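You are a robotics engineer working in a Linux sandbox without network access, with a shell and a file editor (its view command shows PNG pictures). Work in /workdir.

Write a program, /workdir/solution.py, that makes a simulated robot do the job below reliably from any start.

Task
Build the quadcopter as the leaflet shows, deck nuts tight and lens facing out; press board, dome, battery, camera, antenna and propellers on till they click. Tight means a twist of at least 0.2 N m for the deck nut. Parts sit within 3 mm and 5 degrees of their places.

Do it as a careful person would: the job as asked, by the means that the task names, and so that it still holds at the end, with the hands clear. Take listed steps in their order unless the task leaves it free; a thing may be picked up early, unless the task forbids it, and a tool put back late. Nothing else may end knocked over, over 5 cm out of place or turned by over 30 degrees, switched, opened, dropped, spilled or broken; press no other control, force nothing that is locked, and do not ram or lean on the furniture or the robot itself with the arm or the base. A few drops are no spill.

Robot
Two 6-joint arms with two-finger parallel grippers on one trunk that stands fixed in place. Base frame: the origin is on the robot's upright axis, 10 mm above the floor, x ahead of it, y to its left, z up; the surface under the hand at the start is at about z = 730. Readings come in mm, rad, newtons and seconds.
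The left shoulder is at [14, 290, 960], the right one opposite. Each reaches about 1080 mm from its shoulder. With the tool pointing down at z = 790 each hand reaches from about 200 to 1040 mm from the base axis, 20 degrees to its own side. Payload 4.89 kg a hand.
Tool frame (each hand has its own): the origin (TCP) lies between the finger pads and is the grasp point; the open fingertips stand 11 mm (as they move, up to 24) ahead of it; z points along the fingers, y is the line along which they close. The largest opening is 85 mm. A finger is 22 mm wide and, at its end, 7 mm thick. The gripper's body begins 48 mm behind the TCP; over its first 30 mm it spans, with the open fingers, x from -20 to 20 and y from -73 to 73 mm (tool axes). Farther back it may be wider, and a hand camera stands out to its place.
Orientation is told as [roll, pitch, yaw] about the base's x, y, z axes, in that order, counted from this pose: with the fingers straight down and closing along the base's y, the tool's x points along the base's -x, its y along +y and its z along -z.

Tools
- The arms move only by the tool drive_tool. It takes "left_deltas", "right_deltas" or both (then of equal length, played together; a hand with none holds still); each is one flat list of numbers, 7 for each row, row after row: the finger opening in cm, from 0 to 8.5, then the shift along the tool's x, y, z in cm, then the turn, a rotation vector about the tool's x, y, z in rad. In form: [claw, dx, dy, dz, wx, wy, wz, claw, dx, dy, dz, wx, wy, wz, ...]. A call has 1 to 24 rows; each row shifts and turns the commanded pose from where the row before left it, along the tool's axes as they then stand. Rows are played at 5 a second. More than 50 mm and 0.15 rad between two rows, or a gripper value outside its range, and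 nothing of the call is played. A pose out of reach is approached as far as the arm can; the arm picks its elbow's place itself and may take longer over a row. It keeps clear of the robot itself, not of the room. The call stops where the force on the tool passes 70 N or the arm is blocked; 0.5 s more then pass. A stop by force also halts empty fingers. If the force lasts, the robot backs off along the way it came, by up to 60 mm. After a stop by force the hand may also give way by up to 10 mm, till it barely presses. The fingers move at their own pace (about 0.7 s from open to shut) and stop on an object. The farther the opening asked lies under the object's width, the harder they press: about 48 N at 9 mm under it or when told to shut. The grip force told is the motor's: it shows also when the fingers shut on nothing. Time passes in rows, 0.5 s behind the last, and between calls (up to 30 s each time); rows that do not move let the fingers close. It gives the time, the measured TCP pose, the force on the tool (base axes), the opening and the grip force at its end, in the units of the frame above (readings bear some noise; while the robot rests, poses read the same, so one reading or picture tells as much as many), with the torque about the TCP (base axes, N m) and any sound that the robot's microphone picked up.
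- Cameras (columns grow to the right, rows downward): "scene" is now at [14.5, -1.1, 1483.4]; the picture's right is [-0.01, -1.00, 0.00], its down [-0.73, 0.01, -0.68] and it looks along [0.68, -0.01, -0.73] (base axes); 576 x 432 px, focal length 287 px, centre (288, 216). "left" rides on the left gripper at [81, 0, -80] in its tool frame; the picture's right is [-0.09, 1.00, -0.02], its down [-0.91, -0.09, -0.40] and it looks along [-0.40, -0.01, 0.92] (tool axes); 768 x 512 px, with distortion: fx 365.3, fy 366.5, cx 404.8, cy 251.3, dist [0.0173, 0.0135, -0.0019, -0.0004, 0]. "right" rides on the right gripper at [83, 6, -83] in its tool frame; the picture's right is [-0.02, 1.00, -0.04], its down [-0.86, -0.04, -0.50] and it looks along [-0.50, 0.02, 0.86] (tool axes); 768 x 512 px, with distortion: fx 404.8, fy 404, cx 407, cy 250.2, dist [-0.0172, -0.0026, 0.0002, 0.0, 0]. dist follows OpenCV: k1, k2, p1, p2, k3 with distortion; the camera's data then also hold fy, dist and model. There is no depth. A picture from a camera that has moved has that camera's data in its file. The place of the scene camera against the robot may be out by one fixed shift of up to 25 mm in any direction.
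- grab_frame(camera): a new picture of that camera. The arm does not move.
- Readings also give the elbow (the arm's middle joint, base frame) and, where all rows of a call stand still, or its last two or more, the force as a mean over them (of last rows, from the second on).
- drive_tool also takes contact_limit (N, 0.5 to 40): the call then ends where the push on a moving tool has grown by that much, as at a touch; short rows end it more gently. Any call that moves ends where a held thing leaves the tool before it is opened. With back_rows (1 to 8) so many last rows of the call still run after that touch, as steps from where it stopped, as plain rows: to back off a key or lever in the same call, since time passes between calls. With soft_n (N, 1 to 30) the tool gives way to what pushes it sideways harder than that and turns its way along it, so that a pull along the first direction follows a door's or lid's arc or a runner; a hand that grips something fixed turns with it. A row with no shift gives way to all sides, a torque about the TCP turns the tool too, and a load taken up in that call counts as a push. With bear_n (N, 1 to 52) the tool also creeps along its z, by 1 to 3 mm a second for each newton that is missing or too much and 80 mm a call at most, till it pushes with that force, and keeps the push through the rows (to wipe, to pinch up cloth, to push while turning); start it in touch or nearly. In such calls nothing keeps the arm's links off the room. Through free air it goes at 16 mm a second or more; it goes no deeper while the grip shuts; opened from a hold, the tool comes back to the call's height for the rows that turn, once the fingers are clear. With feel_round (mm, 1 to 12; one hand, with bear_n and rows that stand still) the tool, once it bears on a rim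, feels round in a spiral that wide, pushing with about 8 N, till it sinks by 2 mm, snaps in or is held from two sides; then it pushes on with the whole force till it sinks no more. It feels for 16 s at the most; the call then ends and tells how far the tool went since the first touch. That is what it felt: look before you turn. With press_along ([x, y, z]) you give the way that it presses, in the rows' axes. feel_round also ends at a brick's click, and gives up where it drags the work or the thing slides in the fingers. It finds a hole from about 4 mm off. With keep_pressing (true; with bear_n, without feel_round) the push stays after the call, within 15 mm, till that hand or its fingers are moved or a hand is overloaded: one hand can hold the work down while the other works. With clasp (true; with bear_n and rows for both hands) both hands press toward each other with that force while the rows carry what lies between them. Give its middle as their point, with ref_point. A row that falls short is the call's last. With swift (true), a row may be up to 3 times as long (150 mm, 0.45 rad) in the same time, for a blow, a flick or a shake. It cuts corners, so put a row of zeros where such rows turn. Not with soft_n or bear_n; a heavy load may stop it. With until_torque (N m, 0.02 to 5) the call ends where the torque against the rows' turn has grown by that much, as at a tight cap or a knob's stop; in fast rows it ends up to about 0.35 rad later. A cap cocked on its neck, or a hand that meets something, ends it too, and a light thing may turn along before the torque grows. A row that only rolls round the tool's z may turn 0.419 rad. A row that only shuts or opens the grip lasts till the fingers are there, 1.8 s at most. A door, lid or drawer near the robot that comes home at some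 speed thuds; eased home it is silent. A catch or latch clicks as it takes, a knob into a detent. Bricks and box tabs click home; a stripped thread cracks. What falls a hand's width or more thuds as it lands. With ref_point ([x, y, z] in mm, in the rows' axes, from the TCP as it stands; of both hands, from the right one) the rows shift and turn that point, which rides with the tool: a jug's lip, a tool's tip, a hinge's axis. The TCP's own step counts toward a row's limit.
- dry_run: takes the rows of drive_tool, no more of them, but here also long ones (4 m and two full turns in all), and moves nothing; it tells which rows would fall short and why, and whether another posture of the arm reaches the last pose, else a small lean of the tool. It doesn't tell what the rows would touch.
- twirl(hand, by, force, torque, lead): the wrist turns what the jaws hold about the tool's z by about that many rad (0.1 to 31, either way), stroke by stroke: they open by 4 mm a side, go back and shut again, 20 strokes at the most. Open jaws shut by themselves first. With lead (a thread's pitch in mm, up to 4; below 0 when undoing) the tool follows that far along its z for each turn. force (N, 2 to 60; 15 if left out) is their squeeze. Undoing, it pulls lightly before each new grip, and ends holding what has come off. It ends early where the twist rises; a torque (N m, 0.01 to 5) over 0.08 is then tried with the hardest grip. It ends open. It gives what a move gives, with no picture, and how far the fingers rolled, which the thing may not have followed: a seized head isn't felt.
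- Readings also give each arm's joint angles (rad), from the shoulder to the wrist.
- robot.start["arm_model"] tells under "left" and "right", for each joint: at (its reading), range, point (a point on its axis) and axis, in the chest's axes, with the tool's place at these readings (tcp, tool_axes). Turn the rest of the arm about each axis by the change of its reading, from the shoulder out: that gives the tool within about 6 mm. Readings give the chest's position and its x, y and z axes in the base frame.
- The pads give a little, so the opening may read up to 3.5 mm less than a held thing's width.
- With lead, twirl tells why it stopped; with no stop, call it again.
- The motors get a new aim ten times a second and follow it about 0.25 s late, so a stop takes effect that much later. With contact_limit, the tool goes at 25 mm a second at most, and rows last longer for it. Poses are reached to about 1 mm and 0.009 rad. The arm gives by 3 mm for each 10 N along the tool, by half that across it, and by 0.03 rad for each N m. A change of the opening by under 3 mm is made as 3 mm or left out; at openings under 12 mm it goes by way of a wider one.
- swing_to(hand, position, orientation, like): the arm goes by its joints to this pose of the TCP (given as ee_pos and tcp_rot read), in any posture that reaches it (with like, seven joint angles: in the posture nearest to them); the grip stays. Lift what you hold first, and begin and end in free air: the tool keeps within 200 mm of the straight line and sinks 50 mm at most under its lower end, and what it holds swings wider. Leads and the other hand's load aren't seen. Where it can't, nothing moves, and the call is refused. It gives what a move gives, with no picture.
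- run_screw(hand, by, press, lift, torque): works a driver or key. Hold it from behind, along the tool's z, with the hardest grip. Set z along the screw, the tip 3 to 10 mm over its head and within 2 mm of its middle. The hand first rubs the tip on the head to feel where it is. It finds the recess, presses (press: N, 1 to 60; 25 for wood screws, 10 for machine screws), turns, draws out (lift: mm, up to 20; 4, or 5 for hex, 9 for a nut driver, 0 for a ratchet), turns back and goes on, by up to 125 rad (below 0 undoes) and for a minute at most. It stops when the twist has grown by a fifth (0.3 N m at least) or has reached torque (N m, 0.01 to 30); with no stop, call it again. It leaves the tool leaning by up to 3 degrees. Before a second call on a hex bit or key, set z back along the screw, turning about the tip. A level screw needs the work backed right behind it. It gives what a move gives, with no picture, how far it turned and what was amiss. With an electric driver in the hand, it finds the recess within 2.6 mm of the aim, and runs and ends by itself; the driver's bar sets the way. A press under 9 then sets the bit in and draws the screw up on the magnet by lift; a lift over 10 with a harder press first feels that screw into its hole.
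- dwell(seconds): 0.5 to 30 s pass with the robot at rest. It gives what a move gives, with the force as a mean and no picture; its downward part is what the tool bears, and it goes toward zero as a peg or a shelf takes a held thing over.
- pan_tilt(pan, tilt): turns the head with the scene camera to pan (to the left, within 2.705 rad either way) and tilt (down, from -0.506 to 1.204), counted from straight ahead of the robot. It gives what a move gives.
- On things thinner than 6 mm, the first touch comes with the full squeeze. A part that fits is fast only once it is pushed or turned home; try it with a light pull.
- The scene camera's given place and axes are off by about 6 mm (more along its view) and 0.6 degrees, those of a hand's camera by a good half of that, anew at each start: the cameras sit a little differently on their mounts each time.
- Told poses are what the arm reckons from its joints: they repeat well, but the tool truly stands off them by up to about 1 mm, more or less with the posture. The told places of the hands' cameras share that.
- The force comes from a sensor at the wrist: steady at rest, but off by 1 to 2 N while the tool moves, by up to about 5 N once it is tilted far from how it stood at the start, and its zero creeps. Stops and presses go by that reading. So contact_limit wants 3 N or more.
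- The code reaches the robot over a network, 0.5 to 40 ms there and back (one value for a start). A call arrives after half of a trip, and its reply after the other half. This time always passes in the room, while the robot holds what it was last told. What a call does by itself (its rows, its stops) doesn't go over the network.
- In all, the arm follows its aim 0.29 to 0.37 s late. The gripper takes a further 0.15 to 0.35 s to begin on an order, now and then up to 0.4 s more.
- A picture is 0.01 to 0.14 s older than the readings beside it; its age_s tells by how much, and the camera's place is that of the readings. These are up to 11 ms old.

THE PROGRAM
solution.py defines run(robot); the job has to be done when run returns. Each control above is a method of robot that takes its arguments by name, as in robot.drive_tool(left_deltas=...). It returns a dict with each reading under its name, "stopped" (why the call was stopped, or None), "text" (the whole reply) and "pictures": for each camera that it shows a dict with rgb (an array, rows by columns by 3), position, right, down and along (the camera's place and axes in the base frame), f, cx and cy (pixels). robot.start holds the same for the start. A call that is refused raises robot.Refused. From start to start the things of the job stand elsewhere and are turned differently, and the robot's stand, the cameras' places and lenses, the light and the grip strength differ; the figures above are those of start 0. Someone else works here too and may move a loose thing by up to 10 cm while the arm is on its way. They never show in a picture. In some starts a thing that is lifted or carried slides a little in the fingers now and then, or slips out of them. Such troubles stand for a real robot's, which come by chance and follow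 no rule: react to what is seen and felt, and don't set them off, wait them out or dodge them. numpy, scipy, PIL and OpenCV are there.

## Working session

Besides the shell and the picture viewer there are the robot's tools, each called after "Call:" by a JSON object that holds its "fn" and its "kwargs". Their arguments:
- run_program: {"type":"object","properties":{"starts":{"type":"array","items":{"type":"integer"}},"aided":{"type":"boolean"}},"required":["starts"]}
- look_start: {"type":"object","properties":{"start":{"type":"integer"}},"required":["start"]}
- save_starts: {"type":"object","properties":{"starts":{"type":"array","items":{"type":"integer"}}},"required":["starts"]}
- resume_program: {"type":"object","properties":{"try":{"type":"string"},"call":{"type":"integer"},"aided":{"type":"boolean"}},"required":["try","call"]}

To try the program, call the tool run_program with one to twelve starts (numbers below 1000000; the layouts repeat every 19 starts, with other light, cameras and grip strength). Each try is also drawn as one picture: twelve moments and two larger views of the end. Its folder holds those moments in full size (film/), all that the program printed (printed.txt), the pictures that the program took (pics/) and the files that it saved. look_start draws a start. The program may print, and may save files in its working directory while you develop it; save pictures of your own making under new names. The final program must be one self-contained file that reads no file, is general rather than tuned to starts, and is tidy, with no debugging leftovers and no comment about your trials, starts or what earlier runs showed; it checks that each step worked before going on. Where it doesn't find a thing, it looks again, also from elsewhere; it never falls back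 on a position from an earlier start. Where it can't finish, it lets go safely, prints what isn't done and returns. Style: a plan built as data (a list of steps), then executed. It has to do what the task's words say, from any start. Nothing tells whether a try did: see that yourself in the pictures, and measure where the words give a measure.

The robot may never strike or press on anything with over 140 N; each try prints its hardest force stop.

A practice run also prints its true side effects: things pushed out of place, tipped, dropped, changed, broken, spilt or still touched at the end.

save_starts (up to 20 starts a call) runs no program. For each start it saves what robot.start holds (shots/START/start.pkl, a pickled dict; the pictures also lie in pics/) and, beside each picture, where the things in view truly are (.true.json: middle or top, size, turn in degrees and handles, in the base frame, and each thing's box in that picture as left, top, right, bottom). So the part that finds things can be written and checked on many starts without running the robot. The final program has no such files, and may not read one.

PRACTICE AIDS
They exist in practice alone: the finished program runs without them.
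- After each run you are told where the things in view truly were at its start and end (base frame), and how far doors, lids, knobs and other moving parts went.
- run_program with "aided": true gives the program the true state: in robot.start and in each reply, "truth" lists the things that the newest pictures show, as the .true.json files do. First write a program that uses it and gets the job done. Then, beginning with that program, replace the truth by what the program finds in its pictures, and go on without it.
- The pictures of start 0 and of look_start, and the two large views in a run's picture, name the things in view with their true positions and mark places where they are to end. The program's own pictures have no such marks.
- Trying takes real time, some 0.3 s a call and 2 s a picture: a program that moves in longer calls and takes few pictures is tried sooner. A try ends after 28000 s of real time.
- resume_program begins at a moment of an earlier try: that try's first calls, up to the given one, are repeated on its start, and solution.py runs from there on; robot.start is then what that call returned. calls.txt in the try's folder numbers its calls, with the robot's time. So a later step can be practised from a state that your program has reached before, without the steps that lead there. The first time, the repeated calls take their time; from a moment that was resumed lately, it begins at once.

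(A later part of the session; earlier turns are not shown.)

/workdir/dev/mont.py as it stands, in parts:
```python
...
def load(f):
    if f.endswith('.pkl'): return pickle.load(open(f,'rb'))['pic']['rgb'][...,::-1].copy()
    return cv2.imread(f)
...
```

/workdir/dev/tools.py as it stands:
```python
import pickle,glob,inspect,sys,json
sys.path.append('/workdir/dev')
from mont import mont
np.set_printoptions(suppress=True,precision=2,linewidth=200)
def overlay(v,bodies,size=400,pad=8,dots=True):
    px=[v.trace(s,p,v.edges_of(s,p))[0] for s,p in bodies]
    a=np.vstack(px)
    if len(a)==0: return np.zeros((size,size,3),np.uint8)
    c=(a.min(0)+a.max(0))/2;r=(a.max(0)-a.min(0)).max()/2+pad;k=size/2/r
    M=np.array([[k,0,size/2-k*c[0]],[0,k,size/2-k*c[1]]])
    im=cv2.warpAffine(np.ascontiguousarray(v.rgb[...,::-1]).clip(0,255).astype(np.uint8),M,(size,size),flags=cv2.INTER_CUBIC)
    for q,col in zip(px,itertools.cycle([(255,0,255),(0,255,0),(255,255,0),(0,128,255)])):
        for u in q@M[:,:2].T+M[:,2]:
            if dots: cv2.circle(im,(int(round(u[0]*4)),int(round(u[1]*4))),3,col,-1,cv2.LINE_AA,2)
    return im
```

```bash
cd /workdir && cat src/h_build.py src/i_plan.py; cat dev/exp1.py; cat dev/dbg.py dev/build.py
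```

```text
# ----------------------------------------------------------------------------
# Building
# ----------------------------------------------------------------------------

SITE_REACH = 780.0  # how far the frame may be from either arm's upright axis


@dataclass(frozen=True, eq=False)
class Seat:
    """Where a part goes on its host, which is another seat's part or else the frame."""
    kind: Kind
    pose: np.ndarray
    lead: float  # at this height above its seat the part meets its pegs or rim
    play: float  # at this height it is safely on them
    host: "Seat" = None


def footprint(pose):
    """Convex outlines that cover the finished quadcopter and the fingers that work on it."""
    return [apply(pose, oblong(118, 52, at=(-9, 0))), *(apply(pose @ turn(z=sign * np.pi / 4), oblong(145, 34)) for sign in SIGNS)]


def painted(outlines):
    layer = np.zeros(GRID.shape[:2], np.uint8)
    for outline in outlines:
        paint(layer, outline)
    return layer > 0


class Builder(Handler):
    """The steps of the plan."""

    def __init__(self, robot):
        super().__init__(robot)
        self.fitted = {}  # for each seat, its part's pose in the frame's axes
        self.fast = set()  # the seats whose parts have clicked or are tight

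    def choose_site(self):
        """A pose for the frame with room round it, within reach of both hands and with few parts to be moved."""
        table, places = self.table, GRID[::5, ::5].reshape(-1, 2)
        places = places[(np.abs(places[:, 1]) < 300) & (places[:, 0] > 420) & (places[:, 0] < 800)]
        poses = [self.frame.pose] + [shift(*place, table.z) @ turn(z=heading(self.frame.pose) + angle)
                                     for angle in np.radians(np.arange(-90, 91, 15)) for place in places]
        origin = shift(600)
        points = apply(inverse(origin), np.dstack([GRID, GRID[..., :1] * 0])[::4, ::4][painted(footprint(origin))[::4, ::4]])
        spots = cells(np.array([apply(pose, points) for pose in poses]))
        centres = np.array([pose[:2, 3] for pose in poses])
        cost = np.maximum(0, 6 - sample(table.clutter, spots).min(1)) + np.maximum(0, sample(distances(table.mat), spots).max(1) - 5)
        cost += 0.2 * np.maximum(0, 170 - sample(table.wall, cells(centres))) + 0.004 * norm(centres - [620, 0])
        cost += sum(np.maximum(0, norm(centres - hand.chain.points[0, :2]) - SITE_REACH) for hand in self.hands)
        cost += [0.7 * (distance > 0) + 0.004 * distance + 0.3 * angle for distance, angle in (apart(self.frame.pose, pose) for pose in poses)]
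        for part in table.parts:
            if part is not self.frame:
                cost += sample(distances(painted([apply(part.pose, part.shape.corners)])), spots).min(1) < 6
        dbg("site", cost.min(), cost[0], P6(poses[cost.argmin()]), "frame", P6(self.frame.pose))  #DBG
        return poses[cost.argmin()]

    def clear_site(self, site):
        """Move the loose parts off a site. True if one of them leaned on something, which may be another part."""
        self.site = painted(footprint(site))
        for _ in range(20):
            parts = [part for part in self.table.parts
                     if part is not self.frame and (painted([apply(part.pose, part.shape.corners)]) & self.site).any()]
            if not parts:
                return False
            self.set_aside(parts[0])
            if parts[0].kind is PLATE and not parts[0].rests:
                return True
        raise Setback("the site does not get clear")

    def set_out(self, _):
        """Make room, and put the frame where both hands can work on it."""
        site = self.choose_site()
        if self.clear_site(site):
            self.survey()
            site = self.choose_site()
            self.clear_site(site)
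        for _ in range(4):
            distance, angle = apart(site, self.frame.pose)
            if distance < 4 and angle < 0.04:
                return
            way = cheapest(self.ways(self.frame, self.grips(FRAME.grips), [site]))
            if way is None:
                break
            self.move(way)
        raise Setback("the frame does not get to its site")

    def place_of(self, seat):
        """The pose that a seat's part is to have."""
        host = self.frame.pose @ self.fitted.get(seat.host, np.eye(4))
        return host @ shift(*(self.table.scale - 1) * seat.pose[:3, 3]) @ seat.pose

    def bodies(self, *but):
        """The frame (seat None) and the fitted parts, but for some, as blockers."""
        return [(self.table.shapes[seat.kind if seat else FRAME], self.frame.pose @ pose, -0.1)
                for seat, pose in {None: np.eye(4), **self.fitted}.items() if seat not in but]

    def record(self, seat, pose):
        """Make a part one with the frame."""
        if seat not in self.fitted:
            self.loose.remove(seat.kind)
        self.fitted[seat] = inverse(self.frame.pose) @ pose
        members = [(FRAME, np.eye(4))] + [(seat.kind, pose) for seat, pose in self.fitted.items()]
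        self.frame.shape = Shape(*([apply(pose, self.table.scale * corners) for kind, pose in members for corners in kind.solids[group]]
                                   for group in range(3)), pitch=2.5)

    def sight(self, view, seat):
        """Find the quadcopter in a picture and then, more exactly, the seat's host. Gives the pose for the seat's part."""
        if not (self.table.follow(self.frame, [view]) or self.table.follow(self.frame, [view], 20, 0.4)):
            raise Setback("the quadcopter is not where it was")
        host = self.frame.pose @ self.fitted.get(seat.host, np.eye(4))
        shape = self.table.shapes[seat.host.kind if seat.host else FRAME]
        found = refine([view], [(shape, host)], RESTING, (5, 3, 2, 1.5) if seat.host else (2, 1.5), self.bodies(seat.host))
        dbg("host", P6(inverse(host) @ found), edge_score([view], shape, found, self.bodies(seat.host)))  #DBG
        place = found @ inverse(host) @ self.place_of(seat)
        if seat.host:
            self.fitted[seat.host] = inverse(self.frame.pose) @ found
        return place

    def fetch(self, seat):
        """Take a part for a seat, after setting it straight or clearing the way if need be."""
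        folds = seat.kind.folds or 12
        for _ in range(8):
            goals = [self.place_of(seat) @ turn(z=2 * np.pi * k / folds) for k in range(folds)]
            parts = self.parts_of(seat.kind)
            ways = [way for part in parts if part.rests and tilt(part.pose) < 1 for way in self.ways(part, self.grips(part.kind.grips), goals)]
            for way in ways:
                way.cost += 0.004 * norm((way.goal @ way.grip @ way.hand.mount)[:2, 3] - self.frame.pose[:2, 3])
            way = cheapest(ways)
            if way is None or self.frame in way.blockers:
                self.set_aside(parts[0])
            elif way.blockers:
                self.set_aside(way.blockers[0])
            else:
                self.pick(way)
                return way
        raise Setback(f"there is no way to bring the {seat.kind.name} to its seat")

    def home_in(self, hand, goal):
        """Bring the held part's origin over the goal's. The arm moves in steps of a millimetre, so the rest is made by leaning."""
        tool = goal @ inverse(hand.held.pose)
        hand.line(tool, 40, rest=1)
        for _ in range(3):
            miss = (goal - hand.pose @ hand.held.pose)[:3, 3] * [1, 1, 0]
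            dbg("home", miss)  #DBG
            if norm(miss) < 0.2:
                break
            lever = (goal - tool)[2, 3] * UP
            lean = rotvec(hand.pose @ inverse(tool)) * [1, 1, 0] + np.cross(lever, miss) / (lever @ lever)
            if norm(lean) > 0.035:
                hand.line(shift(*miss) @ hand.aim, rest=1)
            else:
                hand.line(shift(*hand.pose[:2, 3], hand.aim[2, 3]) @ turn(*lean * min(1, 0.025 / norm(lean))) @ shift(*-tool[:3, 3]) @ tool, rest=1)
        hand.line(shift(*(hand.pose - hand.aim)[:2, 3]) @ hand.aim)

    def enter(self, seat):
        """Fetch a part and lower it on to its pegs or into its rim. Gives the hand, which still holds it."""
        way = self.fetch(seat)
        hand, spin, scale = way.hand, inverse(self.place_of(seat)) @ way.goal, self.table.scale
        dbg_mark(self, "held", way)  #DBG
        self.travel(hand, self.over(hand, way.goal @ inverse(hand.held.pose)))
        for standoff in (12, 2):
            goal = self.sight(self.regard(hand), seat) @ spin
            if hand.feel(shift(z=seat.lead * scale + standoff) @ goal @ inverse(hand.held.pose)) > 2:
                raise Setback(f"something is in the way of the {seat.kind.name}")
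        hand.heard = ""
        for offset in [(0, 0, 0), (0, 0, 0), *ring(0.6, sides=6), *ring(1.2, sides=10)]:
            self.home_in(hand, shift(*offset[:2], seat.lead * scale + 1.5) @ goal)
            hand.feel(shift(z=-seat.lead * scale - 4) @ hand.aim, 8)
            gap = (hand.pose @ hand.held.pose - goal)[2, 3]
            dbg("TAP", seat.kind.name, np.array(offset[:2]), P6(inverse(goal) @ hand.pose @ hand.held.pose))  #DBG
            if gap > seat.play * scale:
                hand.drive([], rest=4, bear_n=7)
                gap = (hand.pose @ hand.held.pose - goal)[2, 3]
                dbg("BEAR", P6(inverse(goal) @ hand.pose @ hand.held.pose))  #DBG
            if gap < seat.play * scale:
                return hand
            hand.line(shift(z=seat.lead * scale + 2 - gap) @ hand.pose, 40, rest=1)
            goal = self.sight(self.regard(hand), seat) @ spin
        raise Setback(f"the {seat.kind.name} does not go on to its seat")

    def inspect(self, view, seat, pose):
        """See where a part has come to sit on the quadcopter, and record that."""
        shape = self.table.shapes[seat.kind]
        spin = turn(z=heading(inverse(self.place_of(seat)) @ pose))
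        self.record(seat, self.place_of(seat) @ spin)
        place = self.sight(view, seat) @ spin
        found = refine([view], [(shape, place)], (0.05, 0.05, 2, 0.003, 0.003, 0.05), (5, 3, 2, 1.5), self.bodies(seat))
        score = edge_score([view], shape, found, self.bodies(seat)) / seat.kind.crisp
        dbg("INSPECT", seat.kind.name, score, P6(inverse(place) @ found), np.degrees(heading(spin)))  #DBG

    def lay(self, seat):
        """Put a part on its seat."""
        hand = self.enter(seat)
        if "snap" in hand.heard:
            self.fast.add(seat)
        hand.line(hand.pose)
        part = self.let_go(hand)
        self.inspect(hand.look(), seat, part.pose)

    def press(self, seat):
        """Press a part home with the shut fingertips."""
        if seat in self.fast:
            return
        top = shift(z=self.table.shapes[seat.kind].corners[:, 2].max() + fingertip(0))
        options = [(hand, top @ turn(z=k * np.pi / 6) @ DOWN) for hand in self.hands for k in range(12)]
        hand, grip = min(options, key=lambda option: self.strain(option[0], self.place_of(seat) @ shift(z=3) @ option[1], 0, None)[0]
                         + 0.2 * apart(option[0].pose, self.place_of(seat) @ option[1])[1] + 0.002 * apart(option[0].pose, self.place_of(seat))[0])
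        self.travel(hand, self.over(hand, self.place_of(seat) @ grip), 0)
        hand.grip(0)
        tool = self.sight(hand.look(), seat) @ grip
        hand.heard = ""
        if hand.feel(shift(z=-2) @ tool, 15) > seat.lead + 2:
            raise Setback(f"the {seat.kind.name} stands too high to be pressed")
        for force in (15, 30, 42, 52):
            hand.drive([], rest=6, bear_n=force)
            dbg("PRESS", force, P6(inverse(tool) @ hand.pose), hand.heard)  #DBG
            if "snap" in hand.heard:
                break
        hand.line(shift(z=35) @ tool, 60, rest=1)
        self.inspect(hand.look(), seat, self.frame.pose @ self.fitted[seat])
        if "snap" not in hand.heard:
            dbg("NOSNAP")  #DBG
        self.fast.add(seat)

    def screw(self, seat):
        """Run a nut down its stud."""
        hand = self.enter(seat)
        hand.drive([], rest=4, bear_n=4)
        for _ in range(4):
            hand.take(hand.robot.twirl(hand=hand.side, by=31, force=20, torque=0.3, lead=0.8))
            dbg("TWIRL", hand.reply["stopped"], hand.reply["text"][-300:])  #DBG
            hand.resync()
            if hand.reply["stopped"]:
                break
        part = self.let_go(hand)
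        self.inspect(hand.look(), seat, part.pose)


# ----------------------------------------------------------------------------
# The plan
# ----------------------------------------------------------------------------

TRIES = 6


@dataclass(frozen=True)
class Step:
    text: str
    action: callable
    seat: Seat = None


def make_plan():
    """The steps in the leaflet's order. The frame's x points to its camera bay."""
    motors = ((YELLOW_ARM, YELLOW_PROPELLER, 45), (RED_ARM, RED_PROPELLER, 135), (YELLOW_ARM, YELLOW_PROPELLER, -135), (RED_ARM, RED_PROPELLER, -45))
    arms = [Seat(kind, turn(z=np.radians(angle)) @ shift(HOLES_RADIUS, 0, FRAME_TOP), 7.5, 2.5) for kind, _, angle in motors]
    plate = Seat(PLATE, shift(z=ARM_TOP), 10.5, 2.5)
    nuts = [Seat(NUT, shift(sign * STUD_X, 0, DECK_TOP), 5.5, 7) for sign in SIGNS]
    clicking = [Seat(BOARD, shift(z=BOSS_TOP - ARM_TOP), 6, 4, plate), Seat(DOME, shift(z=DECK_TOP - ARM_TOP), 4.5, 3, plate),
                Seat(BATTERY, shift(BATTERY_X, 0, FRAME_TOP) @ turn(z=np.pi / 2), 4.8, 3.3), Seat(CAMERA, shift(CAMERA_X, 0, FRAME_TOP), 4.8, 3.3),
                Seat(ANTENNA, shift(ANTENNA_X, 0, FRAME_TOP) @ turn(z=np.pi / 2), 8, 5)]
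    clicking += [Seat(kind, shift(MOTOR_RADIUS - HOLES_RADIUS, 0, MOTOR_TOP - FRAME_TOP), 7.8, 5, arm) for (_, kind, _), arm in zip(motors, arms)]
    plan = [Step("find the parts", lambda builder, _: builder.get_bearings()), Step("set out the frame", Builder.set_out)]
    plan += [Step(f"lay a {seat.kind.name} on the frame", Builder.lay, seat) for seat in (*arms, plate)]
    for seat in nuts:
        plan += [Step("screw a deck nut on", Builder.screw, seat)]
    for seat in clicking:
        plan += [Step(f"set the {seat.kind.name} on its seat", Builder.lay, seat), Step(f"press the {seat.kind.name} home", Builder.press, seat)]
    return plan


def carry_out(builder, step, refused):
    """Try a step, and after each setback put things in order and try again. True once it has worked."""
    for attempt in range(TRIES):
        try:
            if attempt:
                builder.recover()
            step.action(builder, step.seat)
            return True
        except (Setback, refused) as setback:
            print(f"{step.text}: {setback}")
            dbg("SETBACK", step.text, setback)  #DBG
            dbg_setback()  #DBG
    return False


def run(robot):
    builder, plan = Builder(robot), make_plan()
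    for index, step in enumerate(plan):
        if dbg_step(builder, plan, index): continue  #DBG
        if not carry_out(builder, step, robot.Refused):
            print("Not done:", "; ".join(step.text for step in plan[index:]))
            break
    for hand in builder.hands:
        builder.travel(hand, hand.parking)

def home_in(self,hand,goal):
    hand.line(goal @ inverse(hand.held.pose), 40, rest=1)
    for _ in range(3):
        miss = (goal - hand.pose @ hand.held.pose)[:2, 3].round()
        if not miss.any(): break
        hand.line(shift(*miss) @ hand.aim, rest=1)
def enter(self, seat):
    way = self.fetch(seat)
    hand, spin, scale = way.hand, inverse(self.place_of(seat)) @ way.goal, self.table.scale
    dbg_mark(self, "held", way)  #DBG
    self.travel(hand, self.over(hand, way.goal @ inverse(hand.held.pose)))
    for standoff in (12, 2):
        goal = self.sight(self.regard(hand), seat) @ spin
        if hand.feel(shift(z=seat.lead * scale + standoff) @ goal @ inverse(hand.held.pose)) > 2:
            raise Setback(f"something is in the way of the {seat.kind.name}")
    hand.heard = ""
    rel=lambda:P6(inverse(goal) @ hand.pose @ hand.held.pose)
    offs=[] if seat.kind in (NUT,RED_ARM,YELLOW_ARM) else [(1,0),(-1,1)]
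    for offset in offs+[(0,0)]*3:
        home_in(self,hand, shift(*offset[:2], seat.lead * scale + 2) @ goal)
        hand.feel(shift(z=-seat.lead * scale - 4) @ hand.aim, 8)
        dbg("TAP", seat.kind.name, offset, rel())
        if rel()[2] > seat.play * scale:
            hand.drive([], rest=4, bear_n=8)
            dbg("BEAR", rel())
        if rel()[2] > seat.play * scale:
            hand.drive([], rest=4, bear_n=8, feel_round=2.5)
            dbg("FEEL", rel(),hand.reply['clock'],hand.reply['text'][-200:])
        if rel()[2] < seat.play * scale and (offset==(0,0) or 'snap' in hand.heard):
            return hand
        hand.line(shift(z=seat.lead * scale + 3 - rel()[2]) @ hand.pose, 40, rest=1)
        goal = self.sight(self.regard(hand), seat) @ spin
    raise Setback(f"the {seat.kind.name} does not go on to its seat")
Builder.enter=enter
import pickle as _pk, time as _tm, zlib as _zl, base64 as _b64, traceback as _tb
_C=[0];CANDS=[];_SB=[0]
_LOG=open('log.txt','w')
def dbg(*a):
    with np.printoptions(suppress=True,precision=2,linewidth=250):
        print(f'[{_C[0]}]',' '.join(' '.join(str(round(float(x),2) if isinstance(x,(float,np.floating)) and abs(x-.95)>.06 else round(float(x),3) if isinstance(x,(float,np.floating)) else x) for x in a).split()),flush=True,file=_LOG)
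def dbg_reply(h,r):
    _C[0]+=1
    ex={k:v for k,v in r.items() if k in ('heard','fingers rolled','strokes') or (k not in h.robot.start and 'allow' not in k and 'mean force' not in k and k!='truth' and not k.startswith('stopped in'))}
    dbg('.',h.side[0],r['clock'],h.reading('ee_pos'),'F',h.force,'Tz',h.reading('torque')[2],'w',h.width,r[h.side+'_grasp_force'],(r['stopped'] or '').split(': ',1)[-1][:90],ex or '')
def dbg_view(h,v):
    _C[0]+=1;v.n=_C[0]
    _pk.dump(dict(png=cv2.imencode('.png',v.rgb.astype(np.uint8))[1],told=v.told,pose=v.pose,focal=v.focal,centre=v.centre,lens=v.lens,tool=v.tool,width=h.width,side=h.side,state=_light()),open(f'v{_C[0]:04d}.pkl','wb'))
def P6(T): return np.r_[T[:3,3],np.degrees(rotvec(T))]
def dbg_table(b):
    tb=b.table
    im=np.zeros(GRID.shape[:2]+(3,),np.uint8);im[tb.mat]=90;im[b.site]=140;im[tb.wall<0]=(0,0,120);im[tb.clutter<0]=(0,160,255);im[tb.boxes<0]=(255,0,160)
    for p in tb.parts:
        for s in p.shape.solids: paint(im,apply(p.pose,s),(0,255,0))
    cv2.imwrite(f'map{_C[0]:04d}.png',im)
    dbg('STOCK',len(tb.parts)-1,'of',len(b.loose),[(p.kind.name,round(p.score,2),p.rests) for p in tb.parts if p.score<SURE or not p.rests])
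_B=[None,None]
def _part(p): return p and (p.kind.name,p.pose,p.rests,p.score)
def _light():
    b,plan=_B
    if b is None: return None
    idx=lambda s:[st.seat for st in plan].index(s)
    return dict(z=b.table.z,scale=b.table.scale,parts=[_part(p) for p in b.table.parts],fitted=[(_sid(s,plan),p) for s,p in b.fitted.items()],fast=[_sid(s,plan) for s in b.fast],held=[_part(h.held) for h in b.hands])
def _seats(plan): return list(dict.fromkeys(st.seat for st in plan if st.seat))
def _sid(s,plan): return _seats(plan).index(s)
def _full(b,tag):
    tb=b.table
    d=dict(_light(),tag=tag,call=_C[0],start={k:v for k,v in b.hands[0].robot.start.items() if k not in('truth',)},maps=[np.packbits(m) for m in (tb.mat,tb.wall<0,tb.clutter<0,tb.boxes<0,b.site)],
      hands=[{k:({a:c for a,c in v.items() if a not in('pictures','truth')} if k=='reply' else v) for k,v in vars(h).items() if k not in('robot','chain','held','parking')} for h in b.hands])
    d['start']['pictures']={k:dict(v,rgb=np.zeros((2,2,3),np.uint8)) for k,v in d['start']['pictures'].items()}
    open(f'state{_C[0]:04d}.z','wb').write(_zl.compress(_pk.dumps(d)))
def restore(b,plan,d):
    K={k.name:k for k in (FRAME,*LOOSE)};tb=b.table=Table(d['z'],d['scale']);S=_seats(plan)
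    mk=lambda p:p and Part(K[p[0]],tb.shapes[K[p[0]]],*p[1:])
    tb.parts=[mk(p) for p in d['parts']];b.frame=([p for p in tb.parts if p.kind is FRAME]+[None])[0]
    for i,p in d['fitted']: b.record(S[i],b.frame.pose@p)
    b.fast={S[i] for i in d['fast']}
    for h,p in zip(b.hands,d['held']): h.held=mk(p)
    if 'maps' in d:
        m=[np.unpackbits(x)[:tb.mat.size].reshape(tb.mat.shape)>0 for x in d['maps']]
        tb.mat,b.site=m[0],m[4];tb.wall,tb.clutter,tb.boxes=map(distances,m[1:4])
        for h,v in zip(b.hands,d['hands']): vars(h).update(v)
def dbg_mark(b,tag,*a): _full(b,tag);dbg('MARK',tag)
class Quit(Exception): pass
def dbg_setback():
    _SB[0]+=1
    if _SB[0]>=OPT.get('setbacks',99): raise Quit
def dbg_step(b,plan,i):
    _B[:]=b,plan
    if RESUME and i==0:
        restore(b,plan,RESUME);_C[0]=RESUME['call']
        if 'experiment' in globals(): experiment(b,plan);raise Quit
    if RESUME and i<OPT.get('first',RESUME['tag']) or i in OPT.get('skip',()): return True
    _full(b,i);dbg('=====',i,plan[i].text,'cpu',_tm.process_time())
    if i>=OPT.get('until',99): raise Quit
_run=run
def run(robot):
    global RESUME
    if RESUME:
        RESUME=_pk.loads(_zl.decompress(_b64.b64decode(RESUME)));real=robot
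        class R:
            start=RESUME['start']
            def __getattr__(s,k): return getattr(real,k)
        robot=R()
    try: _run(robot)
    except Quit: pass
    dbg('END')
"""build.py [final] [state=path] [exp=file] [until=N] [setbacks=N] [skip=..] [first=N]"""
import sys,glob,base64
a=dict(x.split('=',1) if '=' in x else (x,1) for x in sys.argv[1:])
s=''.join(open(f).read() for f in sorted(glob.glob('/workdir/src/*.py')))
if 'final' in a: s=''.join(l for l in s.splitlines(True) if '#DBG' not in l)
else:
    st=a.pop('state',None);ex=a.pop('exp',None)
    s+=f"\nOPT={ {k:eval(v) for k,v in a.items()} }\nRESUME={base64.b64encode(open(st,'rb').read()) if st else None!r}\n"+open('/workdir/dev/dbg.py').read()+(open(ex).read() if ex else '')
compile(s,'solution.py','exec');open('/workdir/solution.py','w').write(s);print(len(s.splitlines()),'lines')
```

```bash
cd /workdir && cat dev/load.py dev/see.py dev/lg dev/p2.py; cat dev/tab.txt | head -40; ls runs; ls runs/016_start0 | head -50
```

```text
import os
os.environ['OMP_NUM_THREADS']='1';os.environ['OPENBLAS_NUM_THREADS']='1'
import glob,time
for _f in sorted(glob.glob('/workdir/src/*.py')): exec(compile(open(_f).read(),_f,'exec'))
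exec(open('/workdir/dev/tools.py').read())
def dbg(*a): print(*[round(float(x),3) if isinstance(x,(float,np.floating)) else x for x in a])
def P6(T): return np.r_[T[:3,3],np.degrees(rotvec(T))]
def loadv(f):
    d=pickle.load(open(f,'rb'));v=View.__new__(View)
    v.rgb=cv2.imdecode(d['png'],1).astype(np.float32)
    for k in ('told','pose','focal','centre','lens','tool','side','width'): setattr(v,k,d[k])
    v.fields={};v.blockers=[(gripper(round(v.width)),v.tool,1.0)];v.n=int(f[-8:-4]);return v
def loadrun(d):
    log,seen=pickle.load(open(d+'/log.pkl','rb'));V={}
    for k,n in log: V.setdefault(k,[]).append(loadv(f'{d}/v{n:04d}.pkl'))
    T={}
    for t in seen: T[(t['name'],*t['centre'])]=t
    return V,list(T.values())
def save(n,im): cv2.imwrite(f'/workdir/v/{n}.png',im)
def bgr(v): return np.ascontiguousarray(v.rgb[...,::-1]).astype(np.uint8)
_src=open('/workdir/dev/dbg.py').read()
exec(_src[_src.index('def _seats'):_src.index('def _full')]+_src[_src.index('def restore'):_src.index('def dbg_mark')])
CANDS=[]
def rdir(r): return glob.glob(f'/workdir/runs/{r}*')[0]
class _R: start=pickle.load(open('/workdir/shots/0/start.pkl','rb'))
def at(r,n):
    """view n of run r and the builder's belief at the next picture"""
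    d=rdir(r);v=loadv(f'{d}/v{n:04d}.pkl');return v,belief(f'{d}/v{n:04d}.pkl')
def belief(f):
    b=Builder(_R);b.plan=make_plan();restore(b,b.plan,pickle.load(open(f,'rb'))['state']);b.S=_seats(b.plan);return b
def full(r,n):
    import zlib
    d=pickle.loads(zlib.decompress(open(f'{rdir(r)}/state{n:04d}.z','rb').read()))
    class R: start=d['start']
    b=Builder(R);b.plan=make_plan();restore(b,b.plan,d);b.S=_seats(b.plan);return b
def shown(v,b,k=1):
    im=cv2.resize(bgr(v),None,fx=k,fy=k,interpolation=cv2.INTER_CUBIC)
    B=[(p.shape,p.pose,(0,255,0)) for p in b.table.parts]+[(h.held.shape,v.tool@h.held.pose,(255,0,255)) for h in b.hands if h.held]
    for s,p,c in B:
        for u in v.trace(s,p,v.edges_of(s,p,[(a,q,0) for a,q,_ in B if q is not p]))[0]: cv2.circle(im,tuple(int(x) for x in ((u+.5)*k-.5)*4),2,c,-1,cv2.LINE_AA,2)
    return im
"""see.py run n [n...] [z=zoom] [raw] [c=x,y]"""
exec(open('/workdir/dev/load.py').read())
A=sys.argv[2:];k=float(([a[2:] for a in A if a.startswith('z=')]+[1])[0]);c=eval(([a[2:] for a in A if a.startswith('c=')]+['407,290'])[0]);ims=[]
for n in [int(a) for a in A if a.isdigit()]:
    v,b=at(sys.argv[1],n);im=cv2.resize(bgr(v),None,fx=k,fy=k,interpolation=cv2.INTER_CUBIC) if 'raw' in A else shown(v,b,k)
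    if k>1: x,y=int(c[0]*k),int(c[1]*k);im=im[max(0,y-256):y+256,max(0,x-256):x+256]
    ims.append(im)
save('m1',mont(ims,min(len(ims),3 if k>1 else 2)))
#!/bin/bash
# lg run from to
awk -F'[][]' -v a=$2 -v b=$3 '$2>=a && $2<=b' /workdir/runs/$1*/log.txt | cut -c1-${4:-170}
exec(open('/workdir/dev/load.py').read())
C=pickle.load(open('dev/C.pkl','rb'));ims=[];S={}
def truth_of(p,T):
    w=p.kind.name.split()
    c=[t for t in T if all(x in t['name'] for x in w) and 'rest' not in t['name']]
    return min([norm(np.array(t['centre'][:2])-p.middle[:2]) for t in c],default=99)
def draw(tb):
    im=np.zeros(GRID.shape[:2]+(3,),np.uint8);im[tb.mat]=90;im[tb.wall<0]=(0,0,120);im[tb.clutter<0]=(0,160,255);im[tb.boxes<0]=(255,0,160)
    for p in tb.parts:
        for s in p.shape.solids: paint(im,apply(p.pose,s),(0,255,0))
    return im
for d in sorted(glob.glob('runs/010*')):
    V,T=loadrun(d);t0=time.time();CANDS=[]
    for v in V['survey']: v.pose=v.told@C[d,v.side][0]
    _,fr,sc=C[d,'right'];tb=Table(fr[2,3],sc)
    sheets=[Sheet(v,tb.z) for v in V['survey']];tb.outline(sheets)
    tb.parts.append(Part(FRAME,tb.shapes[FRAME],fr));tb.spot([k for k in LOOSE for _ in range(k.count)],sheets);tb.outline(sheets)
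    tb.chart(sheets);ims.append(draw(tb))
    print(d,len(tb.parts),round(time.time()-t0),len(CANDS),[(p.kind.name,round(p.score,2),p.middle[:2].round()) for p in tb.parts if truth_of(p,T)>2.5])
    for k in LOOSE:
        a=S.setdefault(k.name,([],[]))
        a[0].extend(round(p.score,2) for p in tb.parts if p.kind is k and truth_of(p,T)<2.5)
        a[1].extend(round(p.score,2) for p in CANDS if p.kind is k and truth_of(p,T)>6 and all(norm(p.middle-q.middle)>6 or q.kind is not k for q in tb.parts))
for k,(a,b) in S.items(): print(k,sorted(a)[:6],'false',sorted(b)[::-1][:5])
save('m1',mont(ims,2))
start 0 16
   clear dome         [572, -195, 747] [49, 49, 33] -22 0 [730, 763] 
   deck nut           [650, 262, 737] [20, 20, 14] 72 0 [730, 744] 
   deck nut           [885, 273, 737] [20, 20, 14] -125 0 [730, 744] 
   deck plate         [676, -112, 738] [55, 100, 15] -135 0 [730, 745] 
   flight battery     [741, -334, 741] [55, 23, 20] 108 0 [730, 751] 
   flight board       [847, 103, 736] [27, 27, 11] -124 0 [730, 741] 
   flight camera      [778, -211, 741] [20, 28, 21] -100 0 [730, 752] 
   quadcopter frame   [844, -77, 746] [68, 182, 32] 83 0 [730, 762] 
   red motor arm      [692, 376, 747] [105, 27, 45] 64 9 [717, 777] 
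   red motor arm      [770, 58, 747] [105, 27, 45] -91 9 [717, 777] 
   red propeller      [513, -283, 738] [88, 16, 16] -89 0 [730, 746] 
   red propeller      [837, -304, 738] [88, 16, 16] -93 0 [730, 746] 
   stub antenna       [632, -422, 737] [15, 15, 33] 111 94 [729, 745] 
   yellow motor arm   [547, 11, 747] [105, 27, 45] 92 9 [717, 777] 
   yellow motor arm   [676, 31, 747] [105, 27, 45] -19 9 [717, 777] 
   yellow propeller   [680, -250, 738] [88, 16, 16] -25 0 [730, 746] 
start 1 16
   clear dome         [500, -472, 758] [50, 50, 34] -176 0 [741, 775] 
   deck nut           [505, -626, 748] [20, 20, 14] -174 0 [741, 755] 
   deck nut           [656, -18, 748] [20, 20, 14] -118 0 [741, 755] 
   deck plate         [539, -61, 749] [55, 101, 15] -160 0 [741, 756] 
   flight battery     [430, -501, 752] [55, 24, 21] 5 0 [741, 762] 
   flight board       [724, -240, 747] [28, 28, 11] 24 0 [741, 752] 
   flight camera      [529, -565, 752] [20, 29, 22] -14 0 [741, 763] 
   quadcopter frame   [655, -160, 757] [69, 184, 32] -99 0 [741, 773] 
   red motor arm      [527, -202, 759] [107, 28, 45] -91 9 [728, 789] 
   red motor arm      [654, 181, 759] [107, 28, 45] 169 9 [728, 789] 
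   red propeller      [719, -476, 750] [89, 16, 16] -123 0 [741, 758] 
   red propeller      [771, -300, 750] [89, 16, 16] -5 0 [741, 758] 
   stub antenna       [849, -156, 748] [15, 15, 34] 77 94 [740, 757] 
   yellow motor arm   [662, 85, 759] [107, 28, 45] -85 9 [728, 789] 
   yellow motor arm   [849, 112, 759] [107, 28, 45] 97 9 [728, 789] 
   yellow propeller   [681, -562, 750] [89, 16, 16] -7 0 [741, 758] 
start 2 16
   clear dome         [804, -70, 747] [47, 47, 32] 168 0 [731, 762] 
   deck nut           [502, -260, 737] [19, 19, 13] 35 0 [731, 744] 
   deck nut           [802, 151, 737] [19, 19, 13] -155 0 [731, 744] 
   deck plate         [732, 36, 745] [52, 95, 14] -121 14 [730, 761] 
   flight battery     [491, -190, 740] [52, 22, 20] 63 0 [731, 750] 
002_start1
003_start0
004_start0
005_start0
006_start0
007_start0
008_start0
009_start0
010_start21
010_start23
010_start25
010_start32
010_start33
010_start34
011_start0
012_start0
013_start20
014_start20
015_start20
016_start0
016_start22
016_start24
016_start26
calls.txt
film
film.png
log.txt
map0041.png
pics
printed.txt
solution.py
state0000.z
state0041.z
state0086.z
state0094.z
state0108.z
state0116.z
state0130.z
state0139.z
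state0151.z
state0160.z
state0171.z
state0180.z
state0203.z
state0211.z
v0003.pkl
v0005.pkl
v0007.pkl
v0009.pkl
v0011.pkl
v0013.pkl
v0016.pkl
v0018.pkl
v0020.pkl
v0022.pkl
v0024.pkl
v0026.pkl
v0028.pkl
v0030.pkl
v0032.pkl
v0034.pkl
v0037.pkl
v0039.pkl
v0041.pkl
v0043.pkl
v0045.pkl
v0048.pkl
v0051.pkl
v0056.pkl
v0058.pkl
v0060.pkl
v0063.pkl
v0066.pkl
```

View /workdir/start0/pics/000_scene.png

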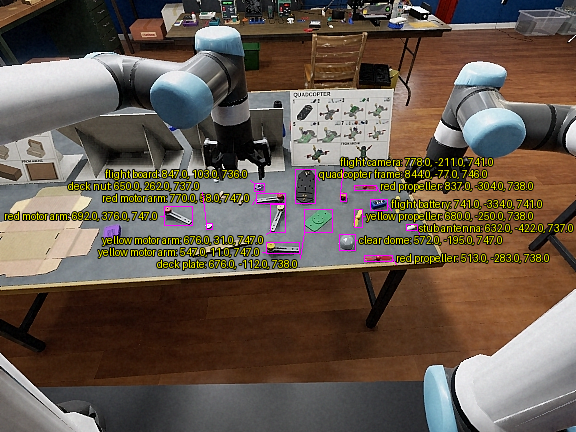

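```bash
cd /workdir; dev/lg 016_start0 180 260 220
```

```text
[180] . r 311.5 [ 602.7 -311.9 771. ] F [-0.1 -0.7 -0.6] Tz 0.02 w 54.8 47.7
[180] MARK held
[181] . r 314.0 [631.6 -78.7 824.9] F [-0.1 -0.8 0.2] Tz 0.01 w 54.8 47.5
[182] regard 0.989 [-0.05 0.02 -0. 0. -0. -0. ]
[182] follow frame 1.35 [ 0.83 -0.04 0. -0. -0. 0.15] True
[182] host [-0.2 -0. -0. -0. -0. -0.28] 0.59
[183] . r 316.3 [632.6 -80.2 795.6] F [-0.1 -0.4 0.8] Tz 0.01 w 54.8 47.5
[184] regard 0.959 [ 0.02 0.03 -0. 0. -0. -0. ]
[184] follow frame 1.36 [-0.05 0.04 0. -0. 0. -0.04] True
[184] host [-0.27 0.05 0. 0. 0. -0.31] 0.63
[185] . r 318.0 [632.7 -80.2 786.5] F [-0.1 -0.3 0.8] Tz 0.0 w 54.8 47.2
[186] . r 319.0 [632.6 -80.1 785.1] F [-0.1 -0.3 0.6] Tz -0.01 w 54.8 47.2
[187] . r 321.4 [632.4 -80. 773.3] F [-0.5 -0.4 1.6] Tz 0.04 w 54.8 48.0 the force on the tool changed by as much as was asked; the commanded pose now lies on the
[187] TAP deck plate (1, 0) [-0.58 -0. 0.11 0.17 0.07 -0.03]
[188] . r 322.7 [632.6 -80.2 786.4] F [-0.3 -0.3 -0.1] Tz 0.0 w 54.8 47.6
[189] regard 0.966 [ 0.01 -0.01 -0. 0. -0. -0. ]
[189] follow frame 1.45 [ 0.09 0.02 -0. -0. -0. -0. ] True
[189] host [-0.16 0.05 0. 0. 0. -0.22] 0.64
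[190] . r 324.0 [631.6 -79.2 785.1] F [-0.2 -0.4 0.2] Tz 0.01 w 54.8 47.7
[191] . r 325.0 [630.2 -79. 784.9] F [ 0.1 -0.2 -0.2] Tz 0.0 w 54.8 47.3
[192] . r 326.0 [631.4 -79.2 785.2] F [-0.1 -0.6 0. ] Tz 0.03 w 54.8 48.0
[193] . r 328.0 [630.9 -78.9 778.2] F [-0.1 -0.3 1.7] Tz 0.04 w 54.8 47.5 the force on the tool changed by as much as was asked; the commanded pose now lies on the
[193] TAP deck plate (-1, 1) [ 1.48 -0.47 5.01 0.06 -0.05 -0.11]
[194] . r 329.6 [631. -78.9 778.2] F [-1.5 -0.7 7.5] Tz 0.05 w 54.8 47.5
[194] BEAR [ 1.39 -0.51 5.01 0.06 -0.05 -0.11]
[195] . r 332.4 [630.5 -79.1 773.1] F [-0.3 -0.7 1.6] Tz 0.03 w 54.8 47.5 it sank and bears again, or is held from two sides; the commanded pose is now the measured {'the right tool went since the first touch': [-0.5, -0
[195] FEEL [ 1.77 -0.15 -0.09 -0. -0.05 -0.11] 332.4 .0, 0.0], [0.0, 1.0, 0.0], [0.0, 0.0, 1.0]] head pan, tilt: [-0.01, 0.824] stopped in row 5 (right hand): it sank and bears again, or is held from two sides; the comma
[196] . r 333.6 [630.5 -79. 786.5] F [-0.1 -0.2 -0.2] Tz 0.0 w 54.8 47.1
[197] regard 0.972 [-0.02 0.01 -0. 0. -0. -0. ]
[197] follow frame 1.09 [-1.6 0.03 0. 0. 0. -0.4 ] True
[197] host [-0.28 0.07 0. 0. 0. 0.14] 0.63
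[198] . r 334.9 [630.7 -79.1 785.1] F [0.2 0. 0.2] Tz 0.02 w 54.8 47.4
[199] . r 337.5 [630.6 -79. 773.1] F [-0.2 -0.2 1.2] Tz 0.01 w 54.8 48.1 the force on the tool changed by as much as was asked; the commanded pose now lies on the
[199] TAP deck plate (0, 0) [-0.01 -0.31 -0.09 -0.17 -0.05 -0.08]
[200] . r 338.4 [630.6 -79. 773.2] F [-0.4 -0.4 1.3] Tz 0.01 w 54.8 47.0
[201] . r 340.2 [630.6 -79.1 773.2] F [-0.5 -0.5 0.5] Tz 0.01 w 64.5 0.0
[202] . r 341.6 [630.8 -79.2 812.9] F [-0.1 -0.2 -0.3] Tz 0.01 w 64.5 0.1
[203] follow frame 1.1 [-0.13 0.01 -0. -0. -0. 0.05] True
[203] host [-0.18 -0.12 0. 0. -0. 0.08] 0.59
[203] INSPECT deck plate 1.05 [ 0.01 -0.26 0.49 -0.12 0.22 -0.13] -179.94
[203] ===== 7 screw a deck nut on cpu 56.17
[203] pick deck nut right 0.19 [649.96 262. 730.24 0. -0. 1.89] grip [ 0. 0. 27.52 0. 0. 30. ]
[204] . r 344.9 [650. 262.9 825. ] F [-0.1 -0.3 0.3] Tz 0.01 w 28.4 0.0
[205] follow deck nut 1.19 [ 1.15 -0.14 -0. 0. -0. 0.07] True
[206] . r 347.8 [650.2 261.4 775.5] F [-0.3 -0.4 1. ] Tz 0.02 w 28.4 0.1
[207] follow deck nut 1.14 [ 0.13 0.28 0. 0. -0. 4.78] True
[208] . r 349.5 [651.2 261.4 757.7] F [-0.1 -0.5 0.5] Tz 0.02 w 28.4 0.1
[209] . r 351.3 [651.2 261.4 757.7] F [-0.2 -0.5 0.7] Tz 0.01 w 19.1 47.6
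[210] follow deck nut 1.2 [ 0.43 -0.75 -0. -0. 0. -3.76] True
[210] in hand [ 0.73 0.28 0.03 0.08 -0.16 -3.91]
[211] . r 352.4 [651. 261.4 777.3] F [-0.3 -0.6 -0.2] Tz 0.0 w 19.1 47.8
[211] MARK held
[212] . r 355.5 [664.9 -93.9 830.2] F [-0.1 -0.3 0.5] Tz 0.0 w 19.1 47.8
[213] regard 0.947 [ 0.08 0.04 -0. -0. 0. -0. ]
[213] follow frame 0.956 [-0.06 0.27 0. 0. 0. 0.54] True
[213] host [-0.35 -0.34 0. 0. -0. -0.41] 0.58
[214] . r 357.8 [664.7 -94. 801.8] F [-0.3 -0.4 0.3] Tz 0.02 w 19.1 47.6
[215] regard 0.89 [-0.09 -0. 0. -0. 0. -0. ]
[215] follow frame 0.957 [-0.14 0.05 0. -0. -0. 0.02] True
[215] host [-0.27 -0.32 0. 0. 0. -0.39] 0.5
[216] . r 359.5 [664.8 -94.1 792.1] F [-0.1 -0.4 0.5] Tz 0.0 w 19.1 47.3
[217] . r 360.6 [664.7 -94.2 792.1] F [ 0. -0.2 0.5] Tz 0.0 w 19.1 47.2
[218] . r 361.6 [664.7 -93.1 792.1] F [-0.1 -0.2 0.7] Tz 0.02 w 19.1 47.9
[219] . r 362.9 [664.9 -93.1 789.1] F [ 0. -0.3 0.6] Tz 0.01 w 19.1 48.2 the force on the tool changed by as much as was asked; the commanded pose now lies on the
[219] TAP deck nut (0, 0) [ 0.19 0.49 4.91 0.03 -0.07 -0.03]
[220] . r 364.5 [664.9 -93. 789. ] F [-0.5 -0.7 3.3] Tz 0.02 w 19.1 47.2
[221] . r 429.2 [664.8 -92.4 788. ] F [ 0. -0.6 0.3] Tz 0.0 w 29.3 0.1 {'fingers rolled': 17.802, 'strokes': 7}
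[221] TWIRL None idth: 29.3 right_grasp_force: 0.1 right_joint angles: [0.3, 0.705, 0.0, 1.571, 2.278, 1.569, 2.721] right_elbow: [321.0, -331.9, 1284.0] chest position: [-0.0, 0.0, 960.0] chest axes: [[1.0, 0.0, 0.0], [
[222] . r 490.6 [665.3 -92.2 787.9] F [-0.3 -0.3 0. ] Tz 0.02 w 29.3 0.0 {'fingers rolled': 15.708, 'strokes': 6}
[222] TWIRL None th: 29.3 right_grasp_force: 0.0 right_joint angles: [0.305, 0.709, 0.0, 1.564, 2.271, 1.583, 2.728] right_elbow: [322.0, -330.1, 1283.1] chest position: [-0.0, 0.0, 960.0] chest axes: [[1.0, 0.0, 0.0], [
[223] . r 552.1 [665. -91.4 791.5] F [-0.4 -0.3 0.3] Tz 0.02 w 29.3 0.1 {'fingers rolled': 12.392, 'strokes': 6}
[223] TWIRL None th: 29.3 right_grasp_force: 0.1 right_joint angles: [0.302, 0.703, 0.0, 1.557, 2.255, 1.573, 2.552] right_elbow: [320.0, -331.0, 1284.1] chest position: [-0.0, 0.0, 960.0] chest axes: [[1.0, 0.0, 0.0], [
[224] . r 615.5 [666. -90.5 791.8] F [-0.1 -0.2 -0.2] Tz 0.02 w 29.3 0.1 {'fingers rolled': 9.599, 'strokes': 6}
[224] TWIRL None dth: 29.3 right_grasp_force: 0.1 right_joint angles: [0.302, 0.707, 0.0, 1.546, 2.239, 1.571, 2.735] right_elbow: [321.9, -331.2, 1282.9] chest position: [-0.0, 0.0, 960.0] chest axes: [[1.0, 0.0, 0.0], 
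[225] . r 616.9 [666. -90.5 791.8] F [-0.1 -0.4 0.1] Tz 0.02 w 29.3 0.1
[226] . r 618.4 [665.8 -90.6 831.4] F [-0.2 -0.4 -0.4] Tz -0.02 w 29.3 0.1
[227] follow frame 0.14 [ 1.9 6.17 -0. 0. 0. -3.4 ] True
[227] follow frame 0.07 [14.24 18.02 -0. 0. 0. 4.82] True
[227] SETBACK screw a deck nut on the quadcopter is not where it was
[228] . r 620.5 [665.6 -90.6 831.7] F [ 0.1 -0.7 0. ] Tz -0.01 w 29.3 0.1
[229] . r 621.3 [665.6 -90.6 831.7] F [ 0.1 -0.5 -0.2] Tz -0.02 w 29.3 0.2
[230] . l 622.3 [ 330.3 559.1 1021.4] F [0.1 0.2 0.6] Tz 0.03 w 24.4 0.0
[231] . l 623.1 [ 330.3 559.1 1021.4] F [0.1 0.3 0.6] Tz 0.03 w 24.4 0.1
[232] . r 627.7 [ 478.9 -499.1 1030.4] F [0. 0.1 0.2] Tz -0.01 w 85.1 0.0
[234] . r 629.8 [ 690.9 -420.4 1030.8] F [-0.2 -0.9 0.3] Tz 0.02 w 85.1 0.1
[236] . r 632.1 [ 690.4 -150. 1029.1] F [ 0.2 -0.9 0.1] Tz -0.01 w 85.1 0.1
[238] . r 634.4 [ 680.4 120. 1028.3] F [-0.2 -0.7 0. ] Tz 0.0 w 85.1 0.0
[240] . r 636.3 [ 480.5 60.1 1029. ] F [ 0.4 -0.5 -0.3] Tz 0.01 w 85.1 0.0
[242] . r 638.6 [ 479.4 -220. 1031.3] F [0. 0.1 0.1] Tz 0.03 w 85.1 0.0
[244] . r 641.4 [ 329. -559.3 1020.4] F [0.4 0.2 0.2] Tz 0.03 w 85.1 0.1
[245] . l 643.1 [ 480.2 499.8 1030.3] F [-0.8 -0.1 0.5] Tz 0.04 w 84.7 0.1
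[247] . l 645.2 [ 690.4 419.3 1029.5] F [-0.1 -0.3 0.3] Tz 0.03 w 84.7 0.1
[249] . l 647.5 [ 689.4 149.7 1030.3] F [-0.6 0.7 1.1] Tz 0.03 w 84.7 0.0
[251] . l 649.9 [ 679.8 -120.4 1029.8] F [-0.2 0.8 0.4] Tz 0.04 w 84.7 0.0
[253] . l 651.8 [ 479.6 -59.8 1030.2] F [0.5 0.4 1.1] Tz 0.02 w 84.7 0.1
[255] . l 654.1 [ 480.1 219.7 1029.9] F [ 0.5 -0.5 0.7] Tz 0.04 w 84.7 0.0
[256] follow frame 0.12 [ 3.11 6.91 -0. 0. 0. -3.13] True
[256] follow frame 0.49 [ 23.62 35.86 -0. 0. 0. -74.05] True
[256] SETBACK screw a deck nut on the frame is not to be seen
[257] . r 679.5 [ 329. -559.3 1020.3] F [-0.2 -0.1 0.2] Tz 0.0 w 85.1 0.0
[258] . r 680.3 [ 329. -559.3 1020.3] F [-0.3 0.1 0.4] Tz 0.0 w 85.1 0.1
[259] . l 681.3 [ 480.1 219.7 1029.9] F [ 0.5 -0.4 0.6] Tz 0.04 w 84.7 0.1
[260] . l 682.1 [ 480.1 219.7 1029.9] F [ 0.5 -0.6 0.6] Tz 0.05 w 84.7 0.0
```

```bash
cd /workdir && python -c "
import pickle
s=pickle.load(open('shots/0/start.pkl','rb'))
print(s['arm_model']['right']['range'],s['arm_model']['right']['at']);print(s['arm_model']['left']['range'])
print([k for k in s])
"; for r in 22 24 26; do grep -h "TWIRL\|rolled\|TAP deck nut" runs/016_start$r/log.txt | cut -c1-140; done; cat runs/016_start0/printed.txt | tail -5
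```

```text
[[-2.96706, 2.96706], [-1.65806, 1.95477], [0.0, 0.0], [0.03491, 2.86234], [-1.15192, 4.76475], [-2.96706, 2.96706], [-3.05433, 3.05433]] [-0.16668, 0.07365, 0.0, 1.93243, 2.00626, 1.57097, -0.16668]
[[-2.96706, 2.96706], [-1.65806, 1.95477], [0.0, 0.0], [0.03491, 2.86234], [-1.15192, 4.76475], [-2.96706, 2.96706], [-3.05433, 3.05433]]
['stopped', 'text', 'clock', 'left_ee_pos', 'left_tcp_rot', 'left_ft_force', 'left_torque', 'left_grip_width', 'left_grasp_force', 'left_joint angles', 'left_elbow', 'right_ee_pos', 'right_tcp_rot', 'right_ft_force', 'right_torque', 'right_grip_width', 'right_grasp_force', 'right_joint angles', 'right_elbow', 'chest position', 'chest axes', 'head pan, tilt', 'pictures', 'arm_model']
[314] TAP deck nut (0, 0) [-0.25 -0.44 3.98 -0.05 0.3 0.22]
[316] . l 637.0 [624.6 87.3 788.3] F [-0.1 -0.1 -0.2] Tz 0.0 w 27.2 0.0 {'fingers rolled': 20.595, 'strokes': 7}
[316] TWIRL None : 85.1 right_grasp_force: 0.0 right_joint angles: [-0.934, -0.524, 0.0, 2.264, 1.738, 1.571, -0.93] right_elbow: [-61.1, -2
[317] . l 700.6 [626.1 87. 789.8] F [-0.2 -0.1 -0.4] Tz 0.01 w 26.0 0.0 {'fingers rolled': 15.708, 'strokes': 6}
[317] TWIRL None : 85.1 right_grasp_force: 0.1 right_joint angles: [-0.934, -0.524, 0.0, 2.264, 1.738, 1.571, -0.93] right_elbow: [-61.1, -2
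[318] . l 772.4 [627.3 86.2 792. ] F [-0.3 -0.5 -0.6] Tz 0.01 w 26.3 0.0 {'fingers rolled': 10.594, 'strokes': 7}
[318] TWIRL None : 85.1 right_grasp_force: 0.2 right_joint angles: [-0.934, -0.524, 0.0, 2.264, 1.738, 1.571, -0.93] right_elbow: [-61.1, -2
[319] . l 841.4 [628.5 87.3 793.4] F [ 0.1 -0.1 -0.8] Tz 0.02 w 26.0 0.2 {'fingers rolled': 14.661, 'strokes': 7}
[319] TWIRL None : 85.1 right_grasp_force: 0.1 right_joint angles: [-0.934, -0.524, 0.0, 2.264, 1.738, 1.571, -0.93] right_elbow: [-61.1, -2
screw a deck nut on: the quadcopter is not where it was
screw a deck nut on: the frame is not to be seen
screw a deck nut on: the frame is not to be seen
```

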